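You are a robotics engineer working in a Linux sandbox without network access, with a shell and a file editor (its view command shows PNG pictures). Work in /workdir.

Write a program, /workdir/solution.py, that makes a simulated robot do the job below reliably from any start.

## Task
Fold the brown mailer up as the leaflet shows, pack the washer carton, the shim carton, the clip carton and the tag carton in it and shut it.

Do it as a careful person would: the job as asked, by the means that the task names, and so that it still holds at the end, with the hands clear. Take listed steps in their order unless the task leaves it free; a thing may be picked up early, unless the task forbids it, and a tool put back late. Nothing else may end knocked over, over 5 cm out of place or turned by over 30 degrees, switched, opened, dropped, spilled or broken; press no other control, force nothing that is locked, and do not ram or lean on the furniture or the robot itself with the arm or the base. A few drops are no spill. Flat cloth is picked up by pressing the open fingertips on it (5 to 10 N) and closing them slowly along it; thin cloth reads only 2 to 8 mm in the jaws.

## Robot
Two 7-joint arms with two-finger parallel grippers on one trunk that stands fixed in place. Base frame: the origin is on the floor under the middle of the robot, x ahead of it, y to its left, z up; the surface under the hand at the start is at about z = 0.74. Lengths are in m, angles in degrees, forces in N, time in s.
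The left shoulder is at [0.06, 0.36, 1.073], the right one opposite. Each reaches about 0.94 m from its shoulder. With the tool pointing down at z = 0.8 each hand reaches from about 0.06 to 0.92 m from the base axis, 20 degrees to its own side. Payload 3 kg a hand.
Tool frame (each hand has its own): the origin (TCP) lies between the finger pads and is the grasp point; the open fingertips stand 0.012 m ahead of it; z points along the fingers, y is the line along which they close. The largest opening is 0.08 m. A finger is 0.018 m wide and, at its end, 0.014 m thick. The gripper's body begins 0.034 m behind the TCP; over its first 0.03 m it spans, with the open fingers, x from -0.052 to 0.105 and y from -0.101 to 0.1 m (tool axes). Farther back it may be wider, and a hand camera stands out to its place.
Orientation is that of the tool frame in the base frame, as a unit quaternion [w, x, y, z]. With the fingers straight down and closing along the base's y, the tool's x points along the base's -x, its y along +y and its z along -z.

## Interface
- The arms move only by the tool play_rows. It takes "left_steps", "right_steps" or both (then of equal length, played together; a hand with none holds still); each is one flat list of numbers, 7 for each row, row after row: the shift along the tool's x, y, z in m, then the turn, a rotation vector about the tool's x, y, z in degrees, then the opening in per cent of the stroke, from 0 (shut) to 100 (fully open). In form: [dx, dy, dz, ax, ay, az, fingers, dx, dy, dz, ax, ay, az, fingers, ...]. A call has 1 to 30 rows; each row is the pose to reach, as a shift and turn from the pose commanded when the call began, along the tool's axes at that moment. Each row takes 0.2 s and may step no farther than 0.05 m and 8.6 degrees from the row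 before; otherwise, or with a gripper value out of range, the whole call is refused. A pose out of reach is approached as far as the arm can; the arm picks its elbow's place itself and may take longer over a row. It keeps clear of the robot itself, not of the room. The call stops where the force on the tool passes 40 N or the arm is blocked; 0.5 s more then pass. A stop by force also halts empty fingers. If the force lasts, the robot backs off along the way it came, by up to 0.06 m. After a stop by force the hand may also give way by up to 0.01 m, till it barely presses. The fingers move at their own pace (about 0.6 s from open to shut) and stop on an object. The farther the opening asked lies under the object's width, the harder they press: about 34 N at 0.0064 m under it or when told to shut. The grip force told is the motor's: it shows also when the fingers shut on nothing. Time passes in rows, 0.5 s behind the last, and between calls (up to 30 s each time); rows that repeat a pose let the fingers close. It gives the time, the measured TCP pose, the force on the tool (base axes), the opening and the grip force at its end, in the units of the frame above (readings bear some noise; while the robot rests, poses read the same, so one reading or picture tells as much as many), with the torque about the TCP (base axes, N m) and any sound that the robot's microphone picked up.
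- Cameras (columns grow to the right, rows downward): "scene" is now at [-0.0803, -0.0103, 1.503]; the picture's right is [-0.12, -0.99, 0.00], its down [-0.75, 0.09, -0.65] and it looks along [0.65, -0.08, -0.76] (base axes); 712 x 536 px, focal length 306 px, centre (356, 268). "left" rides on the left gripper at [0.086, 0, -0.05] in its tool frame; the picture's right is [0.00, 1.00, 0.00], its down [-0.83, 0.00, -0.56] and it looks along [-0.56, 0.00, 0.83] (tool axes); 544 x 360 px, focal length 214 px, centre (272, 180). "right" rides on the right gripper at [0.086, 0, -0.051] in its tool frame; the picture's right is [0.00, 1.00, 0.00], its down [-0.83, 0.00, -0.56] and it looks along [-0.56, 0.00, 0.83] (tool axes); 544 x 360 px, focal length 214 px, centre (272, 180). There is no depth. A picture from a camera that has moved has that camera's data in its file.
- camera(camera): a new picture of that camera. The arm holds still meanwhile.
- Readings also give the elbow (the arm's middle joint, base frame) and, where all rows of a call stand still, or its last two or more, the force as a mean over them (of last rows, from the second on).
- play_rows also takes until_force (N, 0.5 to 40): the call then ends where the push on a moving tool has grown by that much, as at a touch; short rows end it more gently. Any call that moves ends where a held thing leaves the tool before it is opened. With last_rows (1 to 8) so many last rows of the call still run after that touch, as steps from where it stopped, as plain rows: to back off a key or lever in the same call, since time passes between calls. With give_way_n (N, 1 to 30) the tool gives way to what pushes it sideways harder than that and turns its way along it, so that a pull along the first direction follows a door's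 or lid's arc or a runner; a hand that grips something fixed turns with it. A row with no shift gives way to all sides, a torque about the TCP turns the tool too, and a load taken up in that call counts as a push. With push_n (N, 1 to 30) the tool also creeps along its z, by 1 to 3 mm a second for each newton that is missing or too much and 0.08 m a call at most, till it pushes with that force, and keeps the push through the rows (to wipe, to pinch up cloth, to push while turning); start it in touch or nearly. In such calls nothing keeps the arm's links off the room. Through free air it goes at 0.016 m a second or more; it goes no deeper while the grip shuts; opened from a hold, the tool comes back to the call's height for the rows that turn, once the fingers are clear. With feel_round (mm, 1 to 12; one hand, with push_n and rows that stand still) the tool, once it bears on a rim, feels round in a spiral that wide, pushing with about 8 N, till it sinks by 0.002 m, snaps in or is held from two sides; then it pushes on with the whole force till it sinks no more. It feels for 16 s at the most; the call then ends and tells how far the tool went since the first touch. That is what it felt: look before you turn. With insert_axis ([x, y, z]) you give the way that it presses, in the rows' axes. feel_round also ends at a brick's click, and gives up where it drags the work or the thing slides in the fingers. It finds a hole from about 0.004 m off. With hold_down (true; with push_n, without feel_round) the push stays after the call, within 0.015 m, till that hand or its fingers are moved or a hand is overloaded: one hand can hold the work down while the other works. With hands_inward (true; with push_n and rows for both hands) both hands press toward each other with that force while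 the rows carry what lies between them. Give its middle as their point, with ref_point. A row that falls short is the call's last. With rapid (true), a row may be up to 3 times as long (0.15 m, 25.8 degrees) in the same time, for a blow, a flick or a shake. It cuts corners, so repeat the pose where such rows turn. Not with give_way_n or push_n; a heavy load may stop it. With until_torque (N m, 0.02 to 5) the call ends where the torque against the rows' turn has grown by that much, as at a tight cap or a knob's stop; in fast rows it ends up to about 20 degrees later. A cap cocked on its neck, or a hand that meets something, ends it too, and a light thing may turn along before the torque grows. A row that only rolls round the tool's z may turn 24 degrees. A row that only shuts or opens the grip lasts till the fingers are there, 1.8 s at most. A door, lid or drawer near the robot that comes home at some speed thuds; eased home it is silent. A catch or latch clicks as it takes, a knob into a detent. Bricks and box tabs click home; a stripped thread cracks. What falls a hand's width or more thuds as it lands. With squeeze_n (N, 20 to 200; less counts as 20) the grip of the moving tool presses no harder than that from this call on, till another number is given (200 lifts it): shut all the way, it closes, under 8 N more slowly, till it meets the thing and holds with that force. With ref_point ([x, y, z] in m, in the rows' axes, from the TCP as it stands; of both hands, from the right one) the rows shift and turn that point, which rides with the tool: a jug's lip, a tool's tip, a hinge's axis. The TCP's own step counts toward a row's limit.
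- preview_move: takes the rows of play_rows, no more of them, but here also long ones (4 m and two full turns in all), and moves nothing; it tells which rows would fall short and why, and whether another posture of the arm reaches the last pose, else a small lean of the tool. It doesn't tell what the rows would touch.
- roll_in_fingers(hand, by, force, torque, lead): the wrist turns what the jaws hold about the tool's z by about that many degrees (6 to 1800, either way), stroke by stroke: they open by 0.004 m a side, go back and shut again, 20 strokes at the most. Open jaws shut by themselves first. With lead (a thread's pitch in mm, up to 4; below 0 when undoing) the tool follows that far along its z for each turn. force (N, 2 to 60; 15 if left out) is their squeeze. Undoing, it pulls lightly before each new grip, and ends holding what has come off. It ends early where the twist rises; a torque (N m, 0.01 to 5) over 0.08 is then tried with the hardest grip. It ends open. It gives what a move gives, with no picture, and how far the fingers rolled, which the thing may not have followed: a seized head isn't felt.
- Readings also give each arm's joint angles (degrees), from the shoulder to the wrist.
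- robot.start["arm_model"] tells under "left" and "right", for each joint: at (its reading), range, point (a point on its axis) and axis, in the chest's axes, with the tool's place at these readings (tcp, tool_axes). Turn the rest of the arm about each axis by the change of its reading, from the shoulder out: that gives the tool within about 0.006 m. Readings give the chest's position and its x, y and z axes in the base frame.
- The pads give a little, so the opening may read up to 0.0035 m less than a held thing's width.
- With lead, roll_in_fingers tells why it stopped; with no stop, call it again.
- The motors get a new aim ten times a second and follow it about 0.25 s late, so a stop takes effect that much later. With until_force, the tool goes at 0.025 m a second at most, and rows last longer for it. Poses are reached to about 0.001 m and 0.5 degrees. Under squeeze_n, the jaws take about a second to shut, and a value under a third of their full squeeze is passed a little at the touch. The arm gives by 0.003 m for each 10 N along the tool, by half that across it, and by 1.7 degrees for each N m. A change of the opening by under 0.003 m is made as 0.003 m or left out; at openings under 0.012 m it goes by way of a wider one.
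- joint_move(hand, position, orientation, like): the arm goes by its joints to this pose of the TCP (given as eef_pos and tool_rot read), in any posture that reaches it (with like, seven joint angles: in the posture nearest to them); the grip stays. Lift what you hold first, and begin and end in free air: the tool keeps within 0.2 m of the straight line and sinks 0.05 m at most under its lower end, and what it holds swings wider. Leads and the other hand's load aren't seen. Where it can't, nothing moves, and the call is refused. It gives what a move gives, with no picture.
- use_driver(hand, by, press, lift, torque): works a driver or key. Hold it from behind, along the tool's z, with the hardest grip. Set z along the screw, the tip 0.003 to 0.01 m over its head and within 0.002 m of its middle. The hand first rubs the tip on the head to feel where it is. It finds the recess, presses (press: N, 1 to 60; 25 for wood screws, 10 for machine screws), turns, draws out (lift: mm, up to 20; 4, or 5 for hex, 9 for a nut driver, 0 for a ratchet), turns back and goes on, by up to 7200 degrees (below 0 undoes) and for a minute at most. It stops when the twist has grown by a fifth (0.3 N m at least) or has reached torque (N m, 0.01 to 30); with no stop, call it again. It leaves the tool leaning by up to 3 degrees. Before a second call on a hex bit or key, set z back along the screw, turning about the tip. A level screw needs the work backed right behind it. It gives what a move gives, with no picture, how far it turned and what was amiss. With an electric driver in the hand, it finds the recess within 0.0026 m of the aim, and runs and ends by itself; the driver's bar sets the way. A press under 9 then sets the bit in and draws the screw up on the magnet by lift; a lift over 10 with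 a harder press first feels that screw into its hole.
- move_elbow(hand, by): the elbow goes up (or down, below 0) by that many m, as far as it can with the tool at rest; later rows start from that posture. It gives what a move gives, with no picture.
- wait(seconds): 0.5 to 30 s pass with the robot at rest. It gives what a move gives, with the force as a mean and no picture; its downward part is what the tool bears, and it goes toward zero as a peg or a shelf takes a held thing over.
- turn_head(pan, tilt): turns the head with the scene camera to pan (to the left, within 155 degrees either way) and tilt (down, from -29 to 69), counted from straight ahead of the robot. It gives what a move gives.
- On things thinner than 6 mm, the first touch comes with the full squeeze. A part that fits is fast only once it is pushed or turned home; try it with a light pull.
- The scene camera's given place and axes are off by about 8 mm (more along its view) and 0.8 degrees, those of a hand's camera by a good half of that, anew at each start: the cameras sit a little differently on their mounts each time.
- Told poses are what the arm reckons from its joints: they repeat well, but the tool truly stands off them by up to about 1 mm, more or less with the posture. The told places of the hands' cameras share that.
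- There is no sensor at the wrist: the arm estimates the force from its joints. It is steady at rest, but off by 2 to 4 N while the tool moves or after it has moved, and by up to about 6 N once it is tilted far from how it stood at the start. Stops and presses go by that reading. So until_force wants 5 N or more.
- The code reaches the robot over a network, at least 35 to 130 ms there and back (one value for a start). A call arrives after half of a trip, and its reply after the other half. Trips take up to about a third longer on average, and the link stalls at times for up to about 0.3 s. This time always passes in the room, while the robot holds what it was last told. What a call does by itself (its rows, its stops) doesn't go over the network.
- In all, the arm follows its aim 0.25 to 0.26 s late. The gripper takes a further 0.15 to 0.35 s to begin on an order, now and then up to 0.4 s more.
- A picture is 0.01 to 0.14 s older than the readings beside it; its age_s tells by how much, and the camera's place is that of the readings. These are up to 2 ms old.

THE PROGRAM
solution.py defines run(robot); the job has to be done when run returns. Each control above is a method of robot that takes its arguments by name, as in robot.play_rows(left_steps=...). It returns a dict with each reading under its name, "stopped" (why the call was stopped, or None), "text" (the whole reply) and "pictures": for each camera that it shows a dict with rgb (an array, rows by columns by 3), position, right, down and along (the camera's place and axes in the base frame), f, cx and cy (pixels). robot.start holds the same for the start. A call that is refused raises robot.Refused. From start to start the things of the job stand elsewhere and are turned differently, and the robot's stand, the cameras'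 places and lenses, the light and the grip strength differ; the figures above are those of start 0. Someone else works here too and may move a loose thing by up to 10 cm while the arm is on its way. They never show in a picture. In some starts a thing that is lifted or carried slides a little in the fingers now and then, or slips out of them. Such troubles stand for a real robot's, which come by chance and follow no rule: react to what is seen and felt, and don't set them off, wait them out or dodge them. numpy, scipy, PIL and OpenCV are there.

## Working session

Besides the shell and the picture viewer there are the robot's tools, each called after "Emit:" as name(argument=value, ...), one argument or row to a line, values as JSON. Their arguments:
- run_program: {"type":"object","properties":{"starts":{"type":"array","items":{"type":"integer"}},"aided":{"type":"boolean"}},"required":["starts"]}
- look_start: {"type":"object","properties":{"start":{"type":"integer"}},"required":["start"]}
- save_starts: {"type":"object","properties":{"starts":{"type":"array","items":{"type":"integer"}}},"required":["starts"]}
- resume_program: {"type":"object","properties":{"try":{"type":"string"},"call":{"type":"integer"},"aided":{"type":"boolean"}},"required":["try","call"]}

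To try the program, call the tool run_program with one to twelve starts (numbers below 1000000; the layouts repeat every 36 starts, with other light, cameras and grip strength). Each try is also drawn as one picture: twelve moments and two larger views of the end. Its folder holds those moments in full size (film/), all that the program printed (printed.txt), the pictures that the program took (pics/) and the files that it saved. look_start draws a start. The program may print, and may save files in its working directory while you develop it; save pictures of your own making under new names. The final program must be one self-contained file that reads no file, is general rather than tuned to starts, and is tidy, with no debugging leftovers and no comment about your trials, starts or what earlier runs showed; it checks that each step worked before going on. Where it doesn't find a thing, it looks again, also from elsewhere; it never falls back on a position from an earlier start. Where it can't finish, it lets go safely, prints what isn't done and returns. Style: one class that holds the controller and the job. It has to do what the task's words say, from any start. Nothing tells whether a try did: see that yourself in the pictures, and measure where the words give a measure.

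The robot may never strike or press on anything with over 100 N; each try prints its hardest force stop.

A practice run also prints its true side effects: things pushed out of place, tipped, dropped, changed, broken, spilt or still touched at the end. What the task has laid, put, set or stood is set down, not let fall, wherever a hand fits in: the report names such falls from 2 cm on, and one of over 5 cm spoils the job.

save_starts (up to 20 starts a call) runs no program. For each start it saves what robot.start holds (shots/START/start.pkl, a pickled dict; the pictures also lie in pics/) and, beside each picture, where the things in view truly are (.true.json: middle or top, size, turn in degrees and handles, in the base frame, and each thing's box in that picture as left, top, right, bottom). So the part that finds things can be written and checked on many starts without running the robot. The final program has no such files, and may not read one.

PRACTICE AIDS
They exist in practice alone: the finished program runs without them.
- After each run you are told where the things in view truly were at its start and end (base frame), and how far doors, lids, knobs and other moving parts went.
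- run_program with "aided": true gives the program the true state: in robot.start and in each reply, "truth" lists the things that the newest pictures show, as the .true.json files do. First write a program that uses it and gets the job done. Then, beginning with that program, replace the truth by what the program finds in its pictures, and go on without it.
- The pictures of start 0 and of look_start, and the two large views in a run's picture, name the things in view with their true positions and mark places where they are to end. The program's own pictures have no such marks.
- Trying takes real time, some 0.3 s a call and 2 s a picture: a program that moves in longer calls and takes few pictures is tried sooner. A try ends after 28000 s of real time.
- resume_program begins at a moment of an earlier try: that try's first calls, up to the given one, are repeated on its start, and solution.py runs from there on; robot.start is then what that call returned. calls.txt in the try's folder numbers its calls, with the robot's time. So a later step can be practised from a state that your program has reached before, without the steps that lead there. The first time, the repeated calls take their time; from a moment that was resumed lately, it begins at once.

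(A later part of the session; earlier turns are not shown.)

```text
truly, at the start (base frame, m): brown mailer middle [0.537, 0.053, 0.741], turned -68.0 degrees; washer carton middle [0.687, 0.337, 0.749], turned -144.0 degrees; brown mailer inside top [0.54, 0.054, 0.743], turned -68.0 degrees; shim carton middle [0.503, 0.364, 0.749], turned 20.0 degrees; clip carton middle [0.443, -0.17, 0.749], turned -85.0 degrees; tag carton middle [0.53, -0.23, 0.749], turned -154.0 degrees; brown mailer left inner wall middle [0.463, 0.238, 0.741], turned to 0.0 degrees (shut 90.0, open 0.0); brown mailer left wall top middle [0.475, 0.206, 0.741], turned to 0.0 degrees (shut 90.0, open 0.0); brown mailer left outer wall middle [0.488, 0.174, 0.741], turned to -0.0 degrees (shut 90.0, open 0.0); brown mailer left back ear middle [0.574, 0.199, 0.741], turned to 0.0 degrees (shut 90.0, open 0.0); brown mailer left front ear middle [0.409, 0.132, 0.741], turned to -0.0 degrees (shut 90.0, open 0.0); brown mailer left lid wing middle [0.663, 0.222, 0.741], turned to 0.0 degrees (shut 90.0, open 0.0); brown mailer right inner wall middle [0.61, -0.132, 0.741], turned to 0.0 degrees (shut 90.0, open 0.0); brown mailer right wall top middle [0.598, -0.1, 0.741], turned to 0.0 degrees (shut 90.0, open 0.0); knurled nut middle [0.538, -0.315, 0.749], turned -90.0 degrees; brown mailer right front ear middle [0.499, -0.093, 0.741], turned to -0.0 degrees (shut 90.0, open 0.0)
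truly, at the end (base frame, m): thick washer middle [0.538, -0.385, 0.744], turned -90.0 degrees; brown mailer left wall top middle [0.492, 0.179, 0.805], turned to 87.7 degrees (shut 90.0, open 0.0); knurled nut middle [0.538, -0.315, 0.749], turned -90.0 degrees; die holder middle [0.493, -0.56, 0.749], turned -90.0 degrees; brown mailer left outer wall middle [0.492, 0.182, 0.773], turned to 89.6 degrees (shut 90.0, open 0.0); brown mailer left lid wing middle [0.493, 0.167, 0.78], turned to 99.0 degrees (shut 90.0, open 0.0); clamp strap middle [0.613, -0.35, 0.746], turned -90.0 degrees; brown mailer lid middle [0.495, 0.084, 0.803], turned to 91.2 degrees (shut 90.0, open 0.0); brown mailer front wall middle [0.435, 0.083, 0.773], turned to 89.7 degrees (shut 90.0, open 0.0); slotted bolster middle [0.639, -0.56, 0.76], turned -90.0 degrees; tee bolt middle [0.698, -0.385, 0.776], turned -90.0 degrees; heel block middle [0.698, -0.32, 0.75], turned -90.0 degrees
truly, parts that move: brown mailer left inner wall turns from 90 (shut) to 0 (open) degrees: 0 at the start, -0.1 to 119.3 on the way, 91.7 at the end; brown mailer left wall top turns from 90 (shut) to 0 (open) degrees: 0 at the start, -0.1 to 99.1 on the way, 87.7 at the end; brown mailer left outer wall turns from 90 (shut) to 0 (open) degrees: -0 at the start, -0.5 to 90.4 on the way, 89.6 at the end; brown mailer left back ear turns from 90 (shut) to 0 (open) degrees: 0 at the start, -37.8 to 151.9 on the way, 89.5 at the end; brown mailer left front ear turns from 90 (shut) to 0 (open) degrees: -0 at the start, -0 to 151.9 on the way, 89.5 at the end; brown mailer left lid wing turns from 90 (shut) to 0 (open) degrees: 0 at the start, 0 to 168.9 on the way, 99 at the end; brown mailer right inner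 wall turns from 90 (shut) to 0 (open) degrees: 0 at the start, 0 to 119.4 on the way, 91.9 at the end; brown mailer right wall top turns from 90 (shut) to 0 (open) degrees: 0 at the start, 0 to 99.2 on the way, 87.5 at the end
The mailer is packed and shut.

start 225: the program ran to its end; ended at 883 s after 451 calls; force stops 0; side effects: none; picture: runs/113_start225/film.png
truly, at the start (base frame, m): brown mailer middle [0.565, -0.026, 0.741], turned -96.0 degrees; washer carton middle [0.585, 0.307, 0.749], turned 127.0 degrees; brown mailer inside top [0.569, -0.027, 0.743], turned -96.0 degrees; shim carton middle [0.672, 0.283, 0.749], turned -81.0 degrees; clip carton middle [0.752, -0.299, 0.749], turned -58.0 degrees; tag carton middle [0.586, -0.351, 0.749], turned 4.0 degrees; brown mailer right back ear middle [0.642, -0.156, 0.741], turned to 0.0 degrees (shut 90.0, open 0.0); brown mailer right inner wall middle [0.545, -0.224, 0.741], turned to 0.0 degrees (shut 90.0, open 0.0); brown mailer right wall top middle [0.549, -0.19, 0.741], turned to 0.0 degrees (shut 90.0, open 0.0); brown mailer right outer wall middle [0.552, -0.156, 0.741], turned to -0.0 degrees (shut 90.0, open 0.0); brown mailer left inner wall middle [0.586, 0.172, 0.741], turned to 0.0 degrees (shut 90.0, open 0.0); brown mailer left wall top middle [0.582, 0.138, 0.741], turned to 0.0 degrees (shut 90.0, open 0.0); brown mailer right lid wing middle [0.733, -0.155, 0.741], turned to 0.0 degrees (shut 90.0, open 0.0); brown mailer left outer wall middle [0.579, 0.103, 0.741], turned to -0.0 degrees (shut 90.0, open 0.0); brown mailer right front ear middle [0.464, -0.138, 0.741], turned to -0.0 degrees (shut 90.0, open 0.0); brown mailer left back ear middle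 [0.667, 0.085, 0.741], turned to 0.0 degrees (shut 90.0, open 0.0)
truly, at the end (base frame, m): knurled nut middle [0.588, -0.415, 0.749], turned -90.0 degrees; thick washer middle [0.588, -0.485, 0.744], turned -90.0 degrees; clamp strap middle [0.663, -0.45, 0.746], turned -90.0 degrees; brown mailer left wall top middle [0.545, 0.103, 0.805], turned to 87.0 degrees (shut 90.0, open 0.0); die holder middle [0.543, -0.66, 0.749], turned -90.0 degrees; brown mailer right wall top middle [0.554, -0.087, 0.805], turned to 88.0 degrees (shut 90.0, open 0.0); brown mailer left outer wall middle [0.545, 0.106, 0.773], turned to 89.6 degrees (shut 90.0, open 0.0); brown mailer left inner wall middle [0.546, 0.099, 0.774], turned to 92.3 degrees (shut 90.0, open 0.0); brown mailer left lid wing middle [0.547, 0.091, 0.78], turned to 99.9 degrees (shut 90.0, open 0.0); brown mailer right outer wall middle [0.554, -0.091, 0.773], turned to 89.6 degrees (shut 90.0, open 0.0)
truly, parts that move: brown mailer right back ear turns from 90 (shut) to 0 (open) degrees: 0 at the start, -65.4 to 153.7 on the way, 89.5 at the end; brown mailer right inner wall turns from 90 (shut) to 0 (open) degrees: 0 at the start, 0 to 118.2 on the way, 91.3 at the end; brown mailer right wall top turns from 90 (shut) to 0 (open) degrees: 0 at the start, 0 to 99.2 on the way, 88 at the end; brown mailer right outer wall turns from 90 (shut) to 0 (open) degrees: -0 at the start, -0.1 to 90.4 on the way, 89.6 at the end; brown mailer left inner wall turns from 90 (shut) to 0 (open) degrees: 0 at the start, 0 to 115.8 on the way, 92.3 at the end; brown mailer left wall top turns from 90 (shut) to 0 (open) degrees: 0 at the start, 0 to 99.2 on the way, 87 at the end; brown mailer right lid wing turns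 from 90 (shut) to 0 (open) degrees: 0 at the start, -7.2 to 167.6 on the way, 98.5 at the end; brown mailer left outer wall turns from 90 (shut) to 0 (open) degrees: -0 at the start, -0.1 to 90.4 on the way, 89.6 at the end
The mailer is packed and shut.

start 226: the program ran to its end; ended at 1042 s after 556 calls; force stops 0; side effects: none; picture: runs/113_start226/film.png
truly, at the start (base frame, m): brown mailer middle [0.598, 0.019, 0.741], turned -128.0 degrees; washer carton middle [0.669, 0.296, 0.749], turned -133.0 degrees; brown mailer inside top [0.601, 0.016, 0.743], turned -128.0 degrees; shim carton middle [0.548, 0.311, 0.749], turned 143.0 degrees; clip carton middle [0.732, -0.279, 0.749], turned -149.0 degrees; tag carton middle [0.586, -0.326, 0.749], turned 90.0 degrees; brown mailer right inner wall middle [0.475, -0.138, 0.741], turned to 0.0 degrees (shut 90.0, open 0.0); brown mailer right wall top middle [0.496, -0.111, 0.741], turned to 0.0 degrees (shut 90.0, open 0.0); brown mailer right back ear middle [0.593, -0.132, 0.741], turned to 0.0 degrees (shut 90.0, open 0.0); brown mailer right outer wall middle [0.518, -0.084, 0.741], turned to -0.0 degrees (shut 90.0, open 0.0); brown mailer right lid wing middle [0.671, -0.179, 0.741], turned to 0.0 degrees (shut 90.0, open 0.0); brown mailer right front ear middle [0.453, -0.022, 0.741], turned to -0.0 degrees (shut 90.0, open 0.0); knurled nut middle [0.588, -0.415, 0.749], turned -90.0 degrees; brown mailer back wall middle [0.669, -0.037, 0.741], turned to -0.0 degrees (shut 90.0, open 0.0); brown mailer left front ear middle [0.603, 0.169, 0.741], turned to -0.0 degrees (shut 90.0, open 0.0); brown mailer lid middle [0.739, -0.092, 0.741], turned to -0.0 degrees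 (shut 90.0, open 0.0)
truly, at the end (base frame, m): knurled nut middle [0.588, -0.415, 0.749], turned -90.0 degrees; thick washer middle [0.588, -0.485, 0.744], turned -90.0 degrees; brown mailer left wall top middle [0.547, 0.105, 0.805], turned to 86.4 degrees (shut 90.0, open 0.0); clamp strap middle [0.663, -0.45, 0.746], turned -90.0 degrees; die holder middle [0.543, -0.66, 0.749], turned -90.0 degrees; brown mailer right wall top middle [0.548, -0.085, 0.805], turned to 88.3 degrees (shut 90.0, open 0.0); brown mailer left outer wall middle [0.547, 0.108, 0.773], turned to 89.6 degrees (shut 90.0, open 0.0); brown mailer left inner wall middle [0.547, 0.101, 0.774], turned to 92.9 degrees (shut 90.0, open 0.0); brown mailer left lid wing middle [0.548, 0.093, 0.78], turned to 100.2 degrees (shut 90.0, open 0.0); brown mailer right outer wall middle [0.548, -0.089, 0.773], turned to 89.6 degrees (shut 90.0, open 0.0)
truly, parts that move: brown mailer right inner wall turns from 90 (shut) to 0 (open) degrees: 0 at the start, 0 to 119.5 on the way, 91 at the end; brown mailer right wall top turns from 90 (shut) to 0 (open) degrees: 0 at the start, 0 to 99.1 on the way, 88.3 at the end; brown mailer right back ear turns from 90 (shut) to 0 (open) degrees: 0 at the start, -64.9 to 152.7 on the way, 89.5 at the end; brown mailer right outer wall turns from 90 (shut) to 0 (open) degrees: -0 at the start, -0 to 90.4 on the way, 89.6 at the end; brown mailer right lid wing turns from 90 (shut) to 0 (open) degrees: 0 at the start, -9.9 to 167.7 on the way, 98.9 at the end; brown mailer right front ear turns from 90 (shut) to 0 (open) degrees: -0 at the start, -0 to 153.6 on the way, 89.5 at the end; brown mailer back wall turns from 90 (shut) to 0 (open) degrees: -0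 at the start, -1.5 to 94.6 on the way, 90.7 at the end; brown mailer left front ear turns from 90 (shut) to 0 (open) degrees: -0 at the start, -0 to 156.7 on the way, 89.5 at the end
The mailer is packed and shut.
```

```bash
cd /workdir && cat src/g_pack.py
```

```text
    # ------------------------------------------------------------------ cartons

    def nearer_hand(self, name):
        return min(HAND, key=lambda side: span(side, self.cartons[name].p))

    def cluttered(self, name):
        """The cells that something other than this carton and the flat blank stands on."""
        others = painted([cuboid(carton) for other, carton in self.cartons.items() if other != name])
        return others | (~self.free & (MAP[..., 0] > self.edge + 12) & (MAP[..., 1] < self.left - 12))

    def carton_pose(self, carton, grip, height, gap):
        """The hand over a carton, its fingertips at this height above the table."""
        along = turn(Z, carton.yaw + grip.heading) @ X
        c, s = cos_sin(grip.tilt)
        R = frame(-c * Z - s * along, along)
        return Pose(carton.p + grip.offset * along + height * Z - R @ TIP, R, gap)

    def carton_grip(self, name, across, offset):
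        """A grip with the carton's long (0) or short (1) measure between the jaws, leaning if it is far."""
        carton, side = self.cartons[name], self.nearer_hand(name)
        home = unit((SHOULDER * (1, -side, 0) - carton.p) * (1, 1, 0))
        heading = min((90 * (1 - across) + extra for extra in (0, 180)),
                      key=lambda angle: abs(wrap(carton.yaw + angle - 180)))
        along = turn(Z, carton.yaw + heading) @ X
        lack = max(0.0, span(side, carton.p + offset * along) - REACH)
        return Grip(side, heading, offset, min(lack / 3.0 / max(along @ home, 0.1), 90), carton.size[across])

    def under_hand(self, name, grip, length, width):
        """How many cluttered cells lie within these distances of the TCP, along the tool's x and y."""
        pose = self.carton_pose(self.cartons[name], grip, 0, 0)
        corners = [pose.p + pose.R @ (a * length, b * width, 0) for a in (-1, 1) for b in (-1, 1)]
        return np.sum(painted([corners]) & self.cluttered(name))

    def grip_risk(self, name, grip):
        """How much the fingers, and less so the hand's body, would stand over other things."""
        zones = ((12, grip.width / 2 + 25, 10), (14, grip.width / 2 + 32, 1), (30, 105, 0.1))
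        return (sum(weight * self.under_hand(name, grip, length, width) for length, width, weight in zones)
                + abs(grip.offset) / 5 + (grip.width > 40) + grip.tilt / 5 + 30 * max(0, grip.tilt - 28))

    def far(self, name):
        return span(self.nearer_hand(name), self.cartons[name].p) > REACH - 5

    def parking_place(self, name, barred, unwanted):
        """The nearest free place outside the barred cells and, if it can be, outside the unwanted."""
        carton, side = self.cartons[name], self.nearer_hand(name)
        cost = np.linalg.norm(MAP - carton.p, axis=2) + 1000 * widened(unwanted, 32, 20)
        cost += 2000 * widened(self.cluttered(name), 60, 48) + 3 * np.maximum(span(side, MAP) - REACH + 100, 0)
        cost[widened(barred | self.cluttered(name) | ~self.free, 36, 24)] = np.inf
        cost[(side * (self.bench - MAP[..., 1]) < 0) | (span(side, MAP) > REACH - 15)] = np.inf
        if np.isinf(cost.min()):
            raise Setback(f"there is no room to set the {name} carton aside")
        return MAP[np.unravel_index(cost.argmin(), cost.shape)].copy()

    def travel(self, side, pose):
        """Takes an empty hand, fingers down, to a pose: over the cartons and round the open lid."""
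        if self.locked and self.local(self.goal[side].p)[1] > FLOOR and np.linalg.norm(self.goal[side].p - pose.p) > 60:
            self.rest(side)
        self.lift_clear(side)
        self.swing(side, shifted(pose, max(0, TABLE + 235 - pose.p[2]) * Z), "down")
        self.move({side: pose}, step=40)

    def make_room(self, side, pose):
        """Slides the box along the table's edge if it stands where a hand or its forearm has to come down."""
        hand = painted([pose.p + np.array([(x, y, 0) for x in xs for y in (-half, half)]) @ pose.R.T
                        for xs, half in (((-32, 32), 102), ((-55, 108), 22))])
        ahead = unit((pose.p - SHOULDER * (1, -side, 1)) * (1, 1, 0))
        forearm = painted([[pose.p + along * ahead + side * bulge * np.cross(Z, ahead)
                            for along in (-200, -30) for bulge in (-60, 155)]])

        def in_the_way(origin, yaw, margin):
            panels = dict(zip(PANELS, outlines(self.fold, origin, yaw)))
            return (side * (origin[1] - pose.p[1]) < 0 or np.any(painted(panels.values(), margin) & hand)
                    or np.any(painted([panels["lid"], panels["tuck"]], margin) & forearm))

        if not in_the_way(self.origin, self.yaw, 6):
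            return
        for y in sorted(np.arange(self.bench - 220, self.left - 110, 10), key=lambda y: abs(y - self.origin[1])):
            place = np.array([self.edge + 90, y, TABLE])
            track = painted([[end + (v, u, 0) for end in (self.origin, place) for u in (-104, 104) for v in (-64, 64)]])
            if not in_the_way(place, -90, 18) and not np.any(track & self.cluttered(None)):
                return self.slide_box(place)
        raise Setback("the box is in the arm's way")

    def pick_up(self, name, grip, depth):
        """Grips a carton after a close look. Fails if it no longer lies as it was last seen."""
        side, carton, gap = grip.side, self.cartons[name], grip.width + 18
        if self.locked:
            self.make_room(side, self.carton_pose(carton, grip, 0, gap))
        self.rest(-side)
        self.travel(side, self.carton_pose(carton, grip, carton.size[2] + 65, gap))
        view = self.look(HAND[side])
        share, seen = trace_carton(name, view, carton)
        if share < 0.65:
            if not self.note_carton(name, view):
                self.search_carton(name)
            return False
        self.cartons[name] = seen
        if np.linalg.norm(seen.p - carton.p) > 14 or seen.size[2] != carton.size[2]:
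            return False
        self.move({side: self.carton_pose(seen, grip, seen.size[2] + 8, gap)})
        if self.move({side: self.carton_pose(seen, grip, seen.size[2] - depth, gap)}, step=5, until_force=9):
            self.move({side: shifted(self.goal[side], 75 * Z)})
        elif abs(self.jaws(side, 0, squeeze_n=20) - grip.width) < 4.5:
            return True
        else:
            self.release(side, gap)
        return False

    def release(self, side, gap):
        self.jaws(side, gap, squeeze_n=200)
        self.move({side: shifted(self.goal[side], 75 * Z)})

    def holds(self, grip):
        return abs(self.jaws(grip.side, 0) - grip.width) < 6

    def carry(self, name, grip, way, end):
        """Carries the held carton along a way, lowers it to its end and lets go.

        Tells whether it arrived or slipped out. After any other setback it is taken back first.
        """
        side = grip.side
        way = [self.goal[side], *way]
        try:
            self.move({side: way}, twist=7, carrying=True)
            self.move({side: end}, step=5, carrying=True, until_force=9)
            if self.measured(side).p[2] > end.p[2] + 7:
                raise Blocked(f"the {name} carton met something on its way down")
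            return self.holds(grip)
        except Setback:
            if not self.holds(grip):
                return False
            here = self.goal[side]
            passed = max(2, np.argmin([np.linalg.norm(pose.p - here.p) for pose in way]))
            self.move({side: [shifted(here, (way[passed].p[2] + 10 - here.p[2]) * Z), *way[passed - 1:0:-1]]},
                      twist=7, carrying=True)
            self.move({side: way[0]}, step=5, carrying=True, until_force=9)
            raise
        finally:
            self.cartons[name] = self.cartons[name]._replace(p=self.goal[side].p * (1, 1, 0) + TABLE * Z)
            self.release(side, grip.width + 6)

    def park(self, name, barred, unwanted):
        """Sets a carton down, square to the table, at a place where it is out of the way."""
        grip = min((self.carton_grip(name, *way) for way in ((1, 0), (1, 15), (1, -15), (0, 0))),
                   key=lambda option: self.grip_risk(name, option))
        if grip.tilt > 34:
            raise Setback(f"the {name} carton lies out of reach")
        place = self.parking_place(name, barred, unwanted)
        if not self.pick_up(name, grip, 12.5):
            return
        carton = self.cartons[name]
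        low = carton.size[2] - 12.5
        askew = wrap(carton.yaw + grip.heading - 180)
        if grip.heading % 180:
            askew -= 90 * np.sign(askew)
        parked = carton._replace(p=place, yaw=carton.yaw - askew)
        way = [self.carton_pose(spot, grip, low + 24, 0) for spot in (carton, parked)]
        if self.carry(name, grip, way, self.carton_pose(parked, grip, low + 0.5, 0)):
            self.cartons[name] = parked
        else:
            self.search_carton(name)

    def clear_away(self, barred, unwanted):
        """Parks the cartons that lie far off or on the barred cells, the farthest first."""
        for _ in range(14):
            astray = [name for name, carton in self.cartons.items()
                      if self.far(name) or np.any(painted([cuboid(carton)]) & barred)]
            if not astray:
                return
            self.park(max(astray, key=lambda name: self.cartons[name].p[0]), barred, unwanted)
        raise Setback("the cartons cannot be cleared out of the way")

    def stow(self, name, grip, u, v):
        """Takes a carton round the open lid and lays it in the box, then looks where it lies."""
        self.rest(-grip.side)
        self.confirm_place([self.look("scene")], 9)
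        if not self.pick_up(name, grip, 9):
            return
        carton, side = self.cartons[name], grip.side
        low = carton.size[2] - 9
        start = self.local(carton.p)

        def over(u, v, w, tilt=0.0):
            return self.at((u, v, w), inward(-np.sign(u), tilt), -Y, 0)

        wide = side * max(265, abs(start[0])) if start[1] > 30 else start[0]
        way = [self.carton_pose(carton, grip, low + 26, 0), over(wide, start[1], low + 26),
               over(wide, min(start[1], 0), low + 26), over(side * 205, -5, low + 28),
               over(side * 160, -5, low + 78), over(u, v, low + 78, 5)]
        # The hand's body stays above the walls; its lean keeps the outer finger off the side wall.
        try:
            self.carry(name, grip, way, over(u, v, max(25.5, low + 6), 5))
        except Blocked:
            self.slot += 1
            raise
        self.search_carton(name)

    def boxed(self, name):
        return np.all(np.abs(self.local(self.cartons[name].p)[:2]) < (90, FLOOR))

    def lies_inside(self, name):
        """Whether a hand's camera, raised over the box, sees the carton's colour on the floor."""
        side = min(HAND, key=lambda side: np.linalg.norm(self.goal[side].p - self.origin))
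        self.rest(-side)
        self.travel(side, self.at((side * 20, 5, 150), -Z, -Y, 60))
        view = self.look(HAND[side])
        self.move({side: self.at((side * 270, -10, 170), -Z, -Y, 60)}, step=45)
        with suppress(Setback):
            self.locate([view])
        spots = self.world([[(u, v, 21) for u in np.arange(-88, 88, 1.0)] for v in np.arange(-56, 56, 1.0)])
        tones = sample(view.tones, project(view, spots))
        beside_label = cv2.dilate(pale(tones).astype(np.uint8), np.ones((9, 9), np.uint8)) > 0
        return np.sum(coloured(tones, name) & beside_label) > 120 or np.sum(coloured(tones, name, 1.7)) > 250
```

View /workdir/runs/113_start220/film.png

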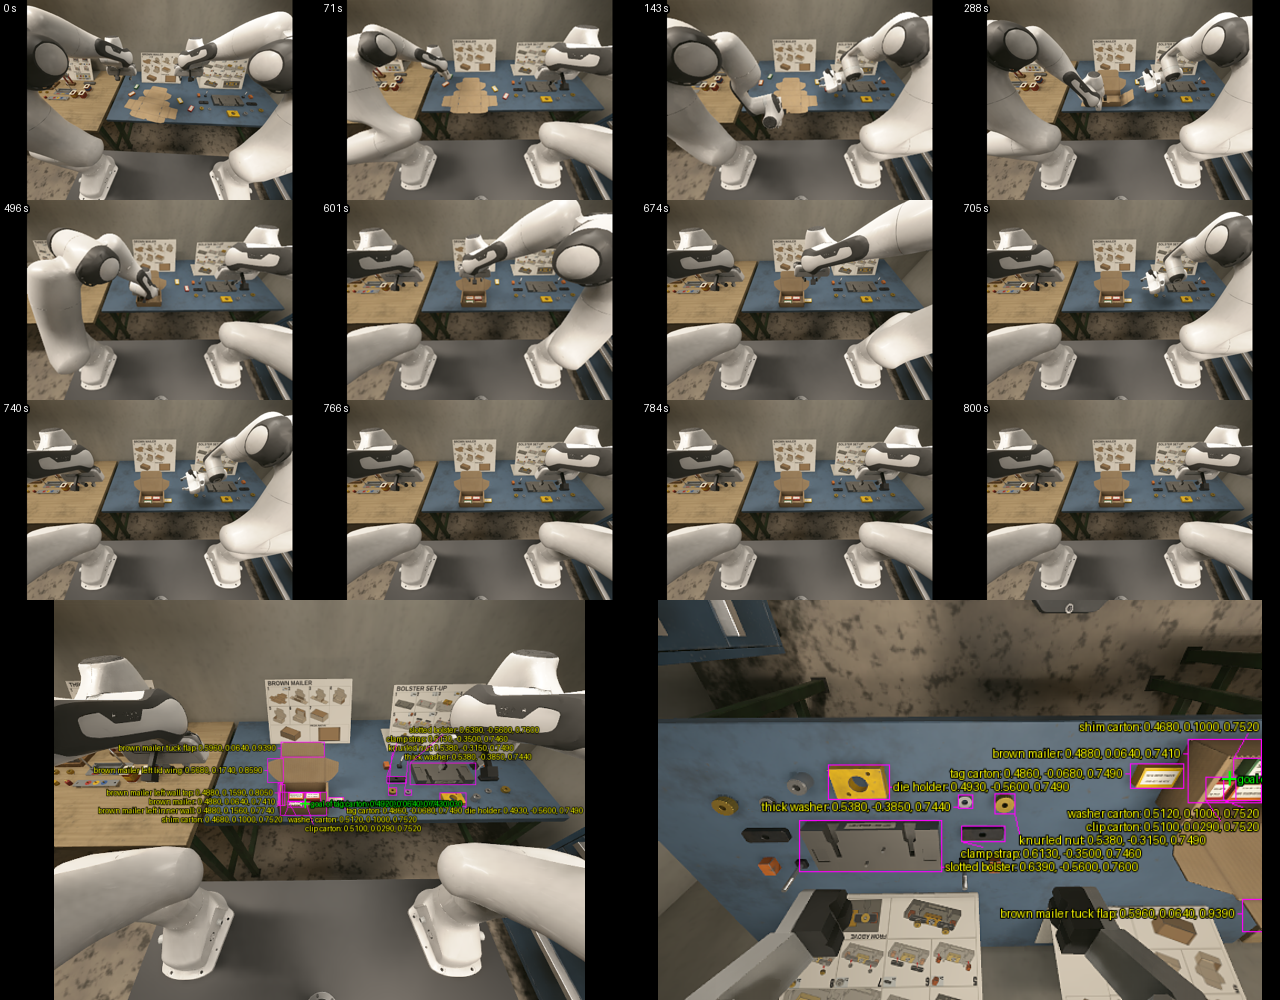

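```bash
cd /workdir && tail -60 runs/113_start220/calls.txt | cut -c1-130; ls runs/113_start220/pics | tail -50 | tr '\n' ' '
```

```text
416 724.6 s play_rows
417 726.5 s play_rows
418 727.3 s play_rows
419 729.8 s joint_move
420 730.8 s turn_head
421 730.9 s camera
422 734.0 s joint_move
423 734.0 s camera
424 736.8 s joint_move
425 736.8 s camera
426 736.9 s camera
427 738.0 s play_rows
428 740.3 s joint_move
429 740.4 s camera
430 742.4 s play_rows
431 744.3 s play_rows
432 745.1 s play_rows
433 747.6 s joint_move
434 748.6 s turn_head
435 748.6 s camera
436 751.5 s joint_move
437 751.5 s camera
438 754.3 s joint_move
439 754.3 s camera
440 754.4 s camera
441 755.5 s play_rows
442 757.9 s joint_move
443 757.9 s camera
444 759.9 s play_rows
445 761.8 s play_rows
446 762.6 s play_rows
447 765.1 s joint_move
448 766.1 s turn_head
449 766.2 s camera
450 768.9 s joint_move
451 769.0 s camera
452 771.7 s joint_move
453 771.8 s camera
454 771.8 s camera
455 773.0 s play_rows
456 775.3 s joint_move
457 775.4 s camera
458 777.4 s play_rows
459 779.3 s play_rows
460 780.1 s play_rows
461 782.6 s joint_move
462 783.6 s turn_head
463 783.7 s camera
464 786.5 s joint_move
465 786.5 s camera
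466 789.3 s joint_move
467 789.3 s camera
468 789.4 s camera
469 790.7 s play_rows
470 793.0 s joint_move
471 793.1 s camera
472 795.0 s play_rows
473 797.0 s play_rows
474 797.8 s play_rows
475 800.3 s joint_move
453_scene.json 453_scene.png 455_left.json 455_left.png 457_right.json 457_right.png 458_scene.json 458_scene.png 461_scene.json 461_scene.png 467_scene.json 467_scene.png 469_left.json 469_left.png 471_right.json 471_right.png 472_scene.json 472_scene.png 475_scene.json 475_scene.png 481_scene.json 481_scene.png 483_left.json 483_left.png 485_right.json 485_right.png 486_scene.json 486_scene.png 489_scene.json 489_scene.png 495_scene.json 495_scene.png 497_left.json 497_left.png 499_right.json 499_right.png 500_scene.json 500_scene.png 503_scene.json 503_scene.png 509_scene.json 509_scene.png 511_left.json 511_left.png 513_right.json 513_right.png 514_scene.json 514_scene.png 517_scene.json 517_scene.png 
```

```bash
cd /workdir && sed -n 318,385p runs/113_start220/calls.txt | cut -c1-60 | paste - - - - ; ls runs/113_start220/pics | grep png | awk -F_ '$1>=320 && $1<=410' | tr '\n' ' '; cat shw.py; cat src/i_job.py
```

```text
318 570.2 s joint_move	319 570.2 s camera	320 573.2 s joint_move	321 575.1 s play_rows
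322 575.1 s camera	323 576.2 s play_rows	324 577.6 s play_rows	325 580.5 s play_rows
326 587.1 s play_rows	327 587.9 s play_rows	328 591.0 s play_rows	329 592.8 s play_rows
330 594.9 s play_rows	331 596.1 s play_rows	332 598.2 s play_rows	333 600.5 s joint_move
334 602.0 s play_rows	335 602.1 s camera	336 604.6 s play_rows	337 604.7 s camera
338 605.7 s play_rows	339 607.5 s joint_move	340 609.8 s joint_move	341 613.5 s play_rows
342 615.7 s play_rows	343 616.8 s play_rows	344 618.6 s play_rows	345 619.7 s play_rows
346 622.3 s play_rows	347 623.6 s play_rows	348 625.8 s play_rows	349 628.4 s play_rows
350 630.8 s joint_move	351 630.8 s camera	352 634.3 s joint_move	353 634.4 s camera
354 634.4 s camera	355 635.5 s play_rows	356 637.9 s joint_move	357 638.8 s play_rows
358 644.2 s joint_move	359 645.6 s play_rows	360 645.6 s camera	361 646.7 s play_rows
362 648.1 s play_rows	363 650.8 s play_rows	364 657.6 s play_rows	365 659.4 s play_rows
366 661.9 s play_rows	367 663.1 s play_rows	368 664.0 s play_rows	369 667.4 s joint_move
370 668.5 s play_rows	371 668.5 s camera	372 670.5 s play_rows	373 672.5 s play_rows
374 673.7 s joint_move	375 673.8 s camera	376 673.9 s camera	377 676.1 s joint_move
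378 677.1 s turn_head	379 677.1 s camera	380 680.0 s joint_move	381 680.0 s camera
382 683.5 s joint_move	383 683.5 s camera	384 683.6 s camera	385 684.8 s play_rows
321_scene.png 335_left.png 338_right.png 339_scene.png 345_left.png 359_left.png 363_scene.png 366_right.png 380_right.png 382_scene.png 396_left.png 398_right.png 399_scene.png 405_right.png # shw.py RUN cols scale idx... : montage of the logged looks -> m1.png
from off import *
D=data(sys.argv[1]); cols=int(sys.argv[2]); sc=float(sys.argv[3])
ims=[]
for i in sys.argv[4:]:
    crop=None
    if ':' in i: i,c=i.split(':'); crop=list(map(int,c.split(',')))
    d=D[int(i)]; m=d['pic']['rgb'][...,::-1]
    if crop: m=m[crop[1]:crop[3],crop[0]:crop[2]]
    m=cv2.resize(m,None,fx=sc,fy=sc,interpolation=cv2.INTER_CUBIC).copy(); cv2.putText(m,f"{i} #{d['n']} {d['tag'][:22]}",(3,12),0,.4,(0,255,255)); ims.append(m)
h=max(m.shape[0] for m in ims); w=max(m.shape[1] for m in ims)
W=np.zeros((h*((len(ims)+cols-1)//cols),w*cols,3),np.uint8)
for k,m in enumerate(ims): W[k//cols*h:k//cols*h+m.shape[0],k%cols*w:k%cols*w+m.shape[1]]=m
cv2.imwrite('m1.png',W)

    # ------------------------------------------------------------------ the stages of the job
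    # Each stage looks first, does what is missing, and tells whether it has been seen to be complete.

    def bring_blank(self):
        """Clears the way and slides the blank to where its front wall hangs over the table's edge."""
        self.survey()
        target = np.array([self.edge + 90, self.bench, TABLE])
        room = painted([[target + (v, u, 0) for u in (-wide, wide) for v in (-150, deep)]
                        for wide, deep in ((345, -55), (300, 175), (160, 245), (110, 330))], 6)
        swept = []
        for share in np.linspace(0, 1, 16):
            origin, yaw = self.origin + share * (target - self.origin), self.yaw + share * wrap(-90 - self.yaw)
            swept += outlines(FLAT, origin, yaw)
            swept.append(origin + np.array([(u, v, 0) for u in (-195, 195) for v in (-90, 90)]) @ turn(Z, yaw).T)
        self.clear_away(painted(swept, 8), room)
        self.rest()
        self.slide_blank(target, -90.0)
        self.clear_away(room, room)
        return True

    def front_wall(self):
        """Folds the front wall well past upright and keeps hold of it."""
        if not self.hold and self.fold["front"] < 25:
            self.fold["front"] = 0.0
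            self.size_up()
            if abs(self.origin[0] - self.edge - 90) > 6 or abs(wrap(self.yaw + 90)) > 3:
                self.bring_blank()
                return False
            self.fork_front()
        self.hold_front(LEFT)
        self.turn_front(126)
        self.wait(8)
        self.check_pinch(LEFT, "front wall")
        return True

    def back_wall(self):
        self.hold_front(LEFT)
        self.turn_front(80)
        if self.fold["back"]:
            self.carry_to(self.edge + 90)
            if self.read_folds(self.size_up(RIGHT), {"back": range(0, 98, 3), "lid": range(-33, 7, 3)}) >= 80:
                return True
        self.raise_back()
        self.crease_back()
        return False

    def present(self, side):
        """Has the other hand hold the box at the working place, ready for this one. Gives this one's views."""
        self.hold_front(-side)
        self.turn_front(90)
        views = self.size_up(side)
        if abs(self.origin[0] - self.edge - 90) + 5 * abs(wrap(self.yaw + 90)) < 10:
            return views
        self.carry_to(self.edge + 90)
        return self.size_up(side)

    def ears(self, side):
        views = self.present(side)
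        pending = [end for end, name in ((1, "back ear"), (-1, "front ear"))
                   if self.read_folds(views, {part(name, side): range(-60, 120, 3)}) < 78]
        for end in pending:
            self.fold_ear(side, end)
        self.sounds = ""
        return not pending

    def side_wall(self, side):
        self.hold_front(-side)
        self.turn_front(90)
        if self.fold[part("side", side)] < 30:
            self.present(side)
            self.raise_side(side)
            self.check_pinch(-side, "front wall")
        if self.read_folds([self.inspect(side), self.look("scene")], {part("side", side): range(0, 95, 3)}) < 30:
            return False
        self.roll_side(side)
        if not self.lock_side(side):
            return False
        self.fold["back"] = 90.0
        self.locked += ["front", "back", part("side", side), part("rim", side)]
        return True

    def free_box(self):
        """Lets go of the erected box and measures it and its lid. Gives the views."""
        self.let_go_front()
        views = self.size_up()
        self.read_folds(views, {"lid": np.arange(-50, 93, 1.5)})
        return views

    def stand_back(self):
        self.free_box()
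        self.rest()
        return True

    def packing(self, name):
        """Lays a carton in the box, where they lie in two rows of two."""
        u, v, offset = SLOTS[self.slot % len(SLOTS)]
        grip = self.carton_grip(name, 0, offset)
        if self.boxed(name):
            self.search_carton(name)
        elif self.far(name) or grip.tilt or self.under_hand(name, grip, 12, grip.width / 2 + 24) > 1:
            box = painted([self.world([(u, v, 0) for u in (-230, 230) for v in (-110, 500)])])
            self.park(name, box, box)
        else:
            self.stow(name, grip, u, v)
        if not self.boxed(name):
            return False
        del self.cartons[name]
        self.slot += 1
        return True

    def centred_box(self):
        """Measures the box and, while it is open, brings it back if it has strayed. Gives the views."""
        views, place = self.free_box(), np.array([self.edge + 95, self.bench, TABLE])
        in_place = np.linalg.norm(self.origin - place) < 30 and abs(wrap(self.yaw + 90)) < 6
        if in_place or self.fold["lid"] > 20:
            return views
        self.slide_box(place)
        return self.free_box()

    def tuck_flap(self):
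        if self.read_folds(self.centred_box(), {"tuck": range(-15, 120, 3)}) > 48:
            return True
        self.hold_wall(LEFT)
        self.fold_tuck(RIGHT)
        self.leave_wall(LEFT)
        return False

    def wings(self):
        views = self.centred_box()
        for side in (RIGHT, LEFT):
            if self.read_folds(views, {part("wing", side): range(-15, 125, 3)}) < 84:
                self.hold_wall(-side)
                self.fold_wing(side)
                self.leave_wall(-side)
                return False
        return True

    def closing(self):
        self.centred_box()
        self.clamp(LEFT)
        if self.fold["lid"] < -3:
            self.stand_lid(RIGHT)
            self.read_folds([self.inspect(RIGHT)], {"lid": np.arange(-30, 40, 1.5)})
        self.shut_lid(RIGHT)
        self.move({LEFT: shifted(self.goal[LEFT], self.axes @ (-40, 0, 60))})
        self.free_box()
        return self.fold["lid"] > 84 and self.is_shut()

    # ------------------------------------------------------------------ the job

    def recover(self):
        """Gets the hands free after a setback and finds the mailer anew."""
        for side in HAND:
            if not self.hold or side != self.hold[0]:
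                self.withdraw(side)
        if self.hold:
            with suppress(Setback):
                self.reseat_front()
                self.confirm_place([self.inspect(-self.hold[0])], 25)
                return
            self.let_go_front()
        self.find_mailer()
        if self.fold["front"] > 25:
            self.size_up()

    def persist(self, stage):
        """Repeats a stage till it is complete. Tells whether it got so far."""
        upset = False
        for _ in range(9):
            try:
                if upset:
                    self.recover()
                upset = False
                if stage():
                    return True
            except Setback as setback:
                print("Setback:", setback)
                upset = True
        return False

    def stages(self):
        return [
            ("bringing the blank to the table's edge", self.bring_blank),
            ("folding up the front wall", self.front_wall),
            ("folding up the back wall", self.back_wall),
            ("folding in the right ears", partial(self.ears, RIGHT)),
            ("locking the right side wall", partial(self.side_wall, RIGHT)),
            ("folding in the left ears", partial(self.ears, LEFT)),
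            ("locking the left side wall", partial(self.side_wall, LEFT)),
            ("letting go of the box", self.stand_back),
            *((f"packing the {name} carton", partial(self.packing, name)) for name in HUES),
            ("folding the tuck flap", self.tuck_flap),
            ("folding the lid's wings", self.wings),
            ("shutting the lid", self.closing)]

    def work(self, stages):
        while stages and self.persist(stages[0][1]):
            del stages[0]
        for side in HAND:
            with suppress(Setback):
                if stages:
                    self.withdraw(side)
                self.rest(side)
        print("Not done: " + "; ".join(name for name, _ in stages) if stages else "The mailer is packed and shut.")
```

```bash
cd /workdir && cat src/h_shut.py src/e_survey.py
```

```text
    # ------------------------------------------------------------------ flaps and lid

    @property
    def lean(self):
        """The lid's angle from +v: 90 upright, 180 shut."""
        return 90 + self.fold["lid"]

    def wall_grip(self, side, gap, w=30.0, out=0.0):
        return self.at((side * (94.5 + out), -30, w), -Z, -Y, gap)

    def hold_wall(self, side):
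        """Steadies the box by one of its double side walls."""
        self.lift_clear(side)
        self.swing(side, self.wall_grip(side, 34, 230, 90), "down")
        self.move({side: [self.wall_grip(side, 34, 110), self.wall_grip(side, 34)]}, step=20)
        self.jaws(side, 0)
        self.check_pinch(side, "side wall", 7, 13)

    def leave_wall(self, side):
        """Lets go of a side wall. The grip lifts its tabs a little, so the palm presses them home again."""
        self.jaws(side, 13)
        self.move({side: self.wall_grip(side, 13, 23)}, step=4, dwell=1)
        self.move({side: self.wall_grip(side, 13, 14)}, step=1.5, dwell=4)
        self.move({side: self.wall_grip(side, 13)}, step=4)
        self.jaws(side, 30)
        self.move({side: [self.wall_grip(side, 30, 100), self.wall_grip(side, 30, 140, 160)]}, step=25)

    def slide_box(self, place):
        """Draws the box by a side wall to a place, and turns it square to the table."""
        side = LEFT if place[1] > self.origin[1] else RIGHT
        self.rest(-side)
        self.hold_wall(side)
        self.origin, self.yaw = place, -90.0
        self.move({side: self.wall_grip(side, 0)}, step=10, twist=3, dwell=1)
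        self.leave_wall(side)
        self.size_up()

    def fold_tuck(self, side):
        """Pinches the tuck flap from the side and bends it so far that it stays springy."""
        c, s = cos_sin(25)

        def pose(angle, gap, out=0.0):
            along = ray(self.lean + angle)
            z = -side * c * X - s * along
            return self.at(on_lid(self.lean, side * 64, LID) + 36 * along - out * z, z, along, gap, TCP)

        now = self.fold["tuck"]
        self.lift_clear(side)
        self.swing(side, pose(now, 60, 90), "flap")
        self.move({side: [pose(now, 60, 60), pose(now, 60)]}, step=20)
        self.jaws(side, 0)
        self.check_pinch(side, "tuck flap")
        self.move({side: [pose(angle, 0) for angle in np.linspace(now, 115, 9)[1:]]}, twist=5, dwell=20)
        self.move({side: [pose(angle, 0) for angle in (100, 85, 70)]})
        self.jaws(side, 30)
        self.move({side: [pose(70, 30, 90), shifted(pose(70, 30, 90), self.axes @ (side * 70 * X))]}, step=25)
        self.fold["tuck"] = 65.0

    def fold_wing(self, side):
        """Sweeps a wing of the lid in and squeezes it against the lid, so that it springs back to square."""
        c, s = cos_sin(10)
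        along = ray(self.lean)

        def pose(u, front, gap):
            return self.at(on_lid(self.lean, side * u, 50, front - gap / 2), -side * c * X - s * along, along, gap)

        self.swing(side, pose(220, -20, 40), "flap")
        self.move({side: [pose(170, -28, 40), pose(125, -28, 40)]}, step=20)
        sweep = ((125, 15, 40), (121, 28, 44), (111, 37, 52), (99, 42, 56), (87, 43, 56), (72, 38, 50), (58, 28, 38))
        self.move({side: [pose(*stage) for stage in sweep]}, step=7, dwell=1)
        self.move({side: pose(58, 7.5, 9)}, step=3, dwell=3)
        self.wait(6)
        self.move({side: [pose(58, 24, 30), pose(125, 24, 30), pose(215, 24, 30)]}, step=12)
        self.fold[part("wing", side)] = 98.0

    def clamp(self, side):
        """Holds the box down by two fingertips on the outer edge of a side wall."""
        def pose(u, w):
            return self.at((side * u, 10, w), inward(side, 40), side * X, 60)

        self.lift_clear(side)
        self.swing(side, pose(180, 170), "clamp")
        self.move({side: [pose(150, 130), pose(100, 80), pose(100, 74)]}, step=20, dwell=2)
        unloaded = self.force(side)[2]
        for w in (66, 63, 61, 59, 57, 55):
            self.move({side: pose(100, w)}, step=4, dwell=2)
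            if self.force(side)[2] - unloaded > 13:
                return
        raise Setback("the side wall was not felt under the clamping hand")

    def stand_lid(self, side):
        """Pushes the lid past upright from behind, so that it then stands about upright."""
        def pose(lean, back=0.0, up=0.0):
            return self.at(on_lid(lean, side * 20, 104, -SKIN) + (0, 9 + back, up), -Z, -Y, 0)

        self.lift_clear(side)
        self.swing(side, pose(self.lean, 30, 110), "down")
        self.move({side: pose(self.lean, 30)}, step=25)
        self.move({side: [pose(lean) for lean in np.linspace(self.lean, 116, 6)]}, step=10, dwell=18)
        self.move({side: [pose(100), pose(85, 10), pose(85, 20, 100)]}, step=15)
        self.fold["lid"] = 5.0

    def shut_lid(self, side):
        """Takes lid and tuck flap in the fork of the open jaws, steers the flap in and presses the lid home."""
        gap = 40.0

        def pose(lean, slant, along, out=0.0, back=0.0):
            tip = on_lid(lean, -side * 20, along, -SKIN - back) + gap / 2 * ray(slant + 90) + out * ray(slant)
            return self.at(tip, -ray(slant), side * X, gap)

        def fork(lean, slant, tuck, **clearance):
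            (c, s), (c_tuck, s_tuck) = cos_sin(lean - slant), cos_sin(tuck)
            return pose(lean, slant, LID - gap * s + (SKIN + (gap * c - SKIN) * c_tuck) / s_tuck, **clearance)

        start = min(self.lean, 140)
        slant = min(start - 18, 105)
        self.swing(side, fork(start, slant, 90, out=110), "across")
        self.move({side: [fork(start, slant, 90, out=50, back=4), fork(start, slant, 90, out=10, back=4),
                          fork(start, slant, 95, back=1)]}, step=10)
        self.move({side: [fork(*stage) for stage in ((105, 82, 92), (120, 94, 92), (135, 104, 96))
                          if stage[0] > start + 3]}, step=10)
        self.move({side: [fork(*stage) for stage in ((141, 108, 106), (146, 110, 114), (151, 110, 114),
                                                     (156, 110, 113), (161, 110, 108))]}, step=4)
        # Once the flap is in, the hand leans back so that the front finger comes up over the lid's corner.
        self.move({side: [pose(*stage) for stage in ((165, 100, 76), (170, 90, 77), (173, 77, 77), (175, 78, 70))]},
                  step=5, twist=5)
        for lean in (178, 180, 182, 184):
            self.move({side: pose(lean, 90, 70)}, step=4, twist=5, dwell=2)
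            if self.force(side)[2] > 22:
                break
        self.wait(6)
        self.move({side: pose(184, 90, 70, out=100)}, step=12)
        self.fold.update({"lid": 90.0, "tuck": 90.0})

    def is_shut(self):
        """Whether a close look from the side shows the lid down and the tuck flap inside."""
        self.move({RIGHT: [self.flank(RIGHT, 200, -10, 100, STROKE), self.flank(RIGHT, 150, -10, 45, STROKE)]})
        views = [self.look("right")]
        self.move({RIGHT: self.flank(RIGHT, 225, 30, 170, STROKE)})
        if not 87 <= self.read_folds(views, {"lid": range(60, 94)}) <= 91:
            return False
        return all(self.edge_evidence(views, {**self.fold, "tuck": angle}, ["tuck"]) < 9 for angle in range(0, 50, 4))
    # ------------------------------------------------------------------ surveying the table

    def peek(self, side, eye, z, x, posture):
        """Takes a hand's camera to a place and looks."""
        R = frame(z, x)
        self.swing(side, Pose(np.asarray(eye) - R @ LENS, R, self.goal[side].gap), posture)
        return self.look(HAND[side])

    def match_mailer(self, view):
        """Slides and turns the mailer's outline over the table's map. Tells the best score and its place."""
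        warmth, green, _ = sample(view.tones, project(view, MAP)).transpose(2, 0, 1)
        middle = (np.abs(MAP[..., 0] - 620) < 160) & (np.abs(MAP[..., 1]) < 400)
        warmth += BLUE - np.nanpercentile(warmth[middle], 20)
        card = (np.abs(warmth) < 0.25) & (np.abs(green) < 0.3)
        votes = card.astype(np.float32) - (np.abs(warmth - BLUE) < 0.2)
        row, column, half = len(MAP) // 2, len(MAP[0]) // 2, int(330 / CELL)
        yaws = range(-180, 180, 4) if self.edge is None else self.yaw + np.arange(-72, 73, 4)
        lids = {self.fold["lid"], 55, 90} if self.fold["wing-"] > 80 else {self.fold["lid"]}
        matches = []
        for yaw, lid in product(yaws, lids):
            shapes = [shadow(view, corners) + MAP[row, column] - self.origin
                      for corners in outlines({**self.fold, "lid": lid}, self.origin, yaw)]
            pattern = 3.0 * painted(shapes) - 2.0 * painted(shapes, 24)
            pattern = pattern[row - half:row + half + 1, column - half:column + half + 1].astype(np.float32)
            scores = cv2.filter2D(votes, -1, pattern, borderType=cv2.BORDER_CONSTANT) / np.abs(pattern).sum()
            matches.append((scores.max(), MAP[np.unravel_index(scores.argmax(), scores.shape)], float(yaw)))
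        return max(matches, key=lambda match: match[0])

    def find_mailer(self):
        """Looks for the mailer all over the table, turning the head if need be. Gives the view."""
        self.rest()
        for pan, tilt in ((0, 52), (20, 48), (-20, 48), (0, 40)):
            self.call("turn_head", pan=pan, tilt=tilt)
            scene = self.look("scene")
            score, origin, yaw = self.match_mailer(scene)
            if score > 0.45:
                self.origin, self.yaw = origin, yaw
                return scene
        raise Setback("the mailer is not to be seen")

    def balance(self, view):
        """Takes the colour of the blank's floor as this camera's zero."""
        spots = self.world([[(u, v, 3) for u in range(-70, 71, 10)] for v in range(-40, 181, 10)])
        tint = np.nanmedian(sample(view.tones, project(view, spots)), axis=(0, 1)) * [1, 1, 0]
        self.tint[view.camera] = self.tint[view.camera] + np.nan_to_num(tint)
        return view._replace(tones=view.tones - np.nan_to_num(tint).astype(np.float32))

    def blue_cells(self, view, spots=MAP):
        return blue(sample(cv2.GaussianBlur(view.tones, (0, 0), 0.7), project(view, spots)))

    def front_edge(self, view, near, within):
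        """How far ahead of the robot the blue table top begins."""
        xs, ys = np.arange(near - within, near + within, 0.5), self.origin[1] + np.arange(-300, 300, 4.0)
        share = self.blue_cells(view, np.stack(np.meshgrid(xs, ys, [TABLE], indexing="ij"), -1)[:, :, 0]).mean(axis=1)
        at = int(np.argmax(share[24:] - share[:-24]))
        return float(np.interp((share[at] + share[at + 24]) / 2, np.maximum.accumulate(share[at:at + 25]),
                               xs[at:at + 25]))

    def survey(self):
        """Finds the blank, the table's edge and the cartons. The first time, it calibrates the cameras too."""
        views = [self.balance(self.find_mailer())]
        self.move({side: shifted(self.goal[side], gap=STROKE) for side in HAND}, dwell=3)
        middle, edge = self.world((0, 85, 0)), self.front_edge(views[0], 420, 140) + 20
        for side in HAND:
            views.append(self.balance(self.peek(side, middle + (-210, -side * 40, 290), -Z, -X, "down")))
            views.append(self.peek(side, middle + (-30, -side * 220, 290), -Z, -side * Y, "across"))
            over_edge = (edge + 80, middle[1] - side * 60, TABLE + 300)
            views.append(self.peek(side, over_edge, -0.56 * X - 0.83 * Z, -X, "down"))
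            self.rest(side)
        before = dict(self.mount)
        if min(self.fit_mailer(views, calibrate=self.edge is None)) < 60:
            self.mount = before
            raise Setback("the views of the flat mailer disagree")
        views = [remounted(view, self.mount[view.camera] - before[view.camera]) for view in views]
        self.edge = np.mean([self.front_edge(view, edge, 50) for view in views[3::3]])
        self.map_table(views)

    def map_table(self, views):
        """Notes where the cartons are, which part of the table is free, and where to work."""
        bare = self.blue_cells(views[0])
        self.left = MAP[0, bare[np.abs(MAP[:, 0, 0] - self.edge - 200) < 190].mean(axis=0) > 0.3, 1].max()
        for name in HUES:
            found = max((self.spot_carton(name, view) for view in views[1:]), key=lambda pair: pair[0])
            if found[0] < 0.75:
                self.search_carton(name)
            else:
                self.cartons[name] = found[1]
        shadows = [shadow(views[0], cuboid(carton)) for carton in self.cartons.values()]
        free = bare | painted(outlines(self.fold, self.origin, self.yaw) + shadows, 14)
        self.free = ~widened(~widened(free, 4, 4), 4, 4) & (MAP[..., 0] > self.edge + 4) & (MAP[..., 1] < self.left)

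        def crowding(y):
            needed = painted([[(self.edge + ahead, y + aside) for ahead in (12, 275) for aside in (-376, 356)]])
            return np.sum(needed & ~self.free) + abs(y) / 8

        self.bench = min(range(-150, 151, 5), key=crowding)

    def spot_carton(self, name, view):
        """The best match for the named carton in a view, as a share of overlap and the carton's pose."""
        own, label = coloured(view.tones, name), pale(view.tones)
        known, best = self.cartons.get(name), (0.0, None)
        for hull in blob_hulls(own, label):
            (x, y), sizes, angle = cv2.minAreaRect(cast(view, hull[:, 0], TABLE + 9)[:, :2].astype(np.float32))
            near = known is not None and np.hypot(*(known.p[:2] - (x, y))) < 150
            on_table = 0 < x - self.edge < 480 and -650 < y < self.left
            if not (50 < max(sizes) < 130 and min(sizes) > 16 and (on_table or near)):
                continue
            inside = cv2.fillConvexPoly(np.zeros(label.shape, np.uint8), np.round(hull).astype(np.int32), 1) > 0
            labelled = label[inside].mean() > 0.1
            if own[inside].mean() < 0.17 or not (labelled or near):
                continue
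            for size in STANCES[:1] if known is None else STANCES:
                overlap, carton = fit_cuboid(view, hull, Carton(np.array([x, y, TABLE]), angle, size))
                overlap -= 0.06 * (not labelled)
                if overlap > best[0]:
                    best = overlap, carton
        return best

    def note_carton(self, name, view):
        """Notes where a carton lies if this view shows it. Tells whether it does."""
        overlap, carton = self.spot_carton(name, view)
        if overlap > 0.7:
            self.cartons[name] = carton
        return overlap > 0.7

    def search_carton(self, name):
        """Looks in the box, then over the table from one place after another, till the carton is found."""
        known = self.cartons.get(name)
        if self.locked and self.lies_inside(name):
            self.cartons[name] = known._replace(p=self.origin)
            return
        places = [(self.edge + ahead, aside) for ahead in (120, 300) for aside in (260, -260, 80, -80, 420, -420)]
        if known is not None:
            places.sort(key=lambda place: np.hypot(*(known.p[:2] - place)))
            places.insert(0, known.p[:2])
        for x, y in places:
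            side = LEFT if y > 0 else RIGHT
            self.rest(-side)
            self.lift_clear(side, 290)
            eye = (np.clip(x - 130, 300, 660), y, TABLE + 340)
            if self.note_carton(name, self.peek(side, eye, -Z, -X, "down")):
                return
        raise Setback(f"the {name} carton is not to be seen")
```

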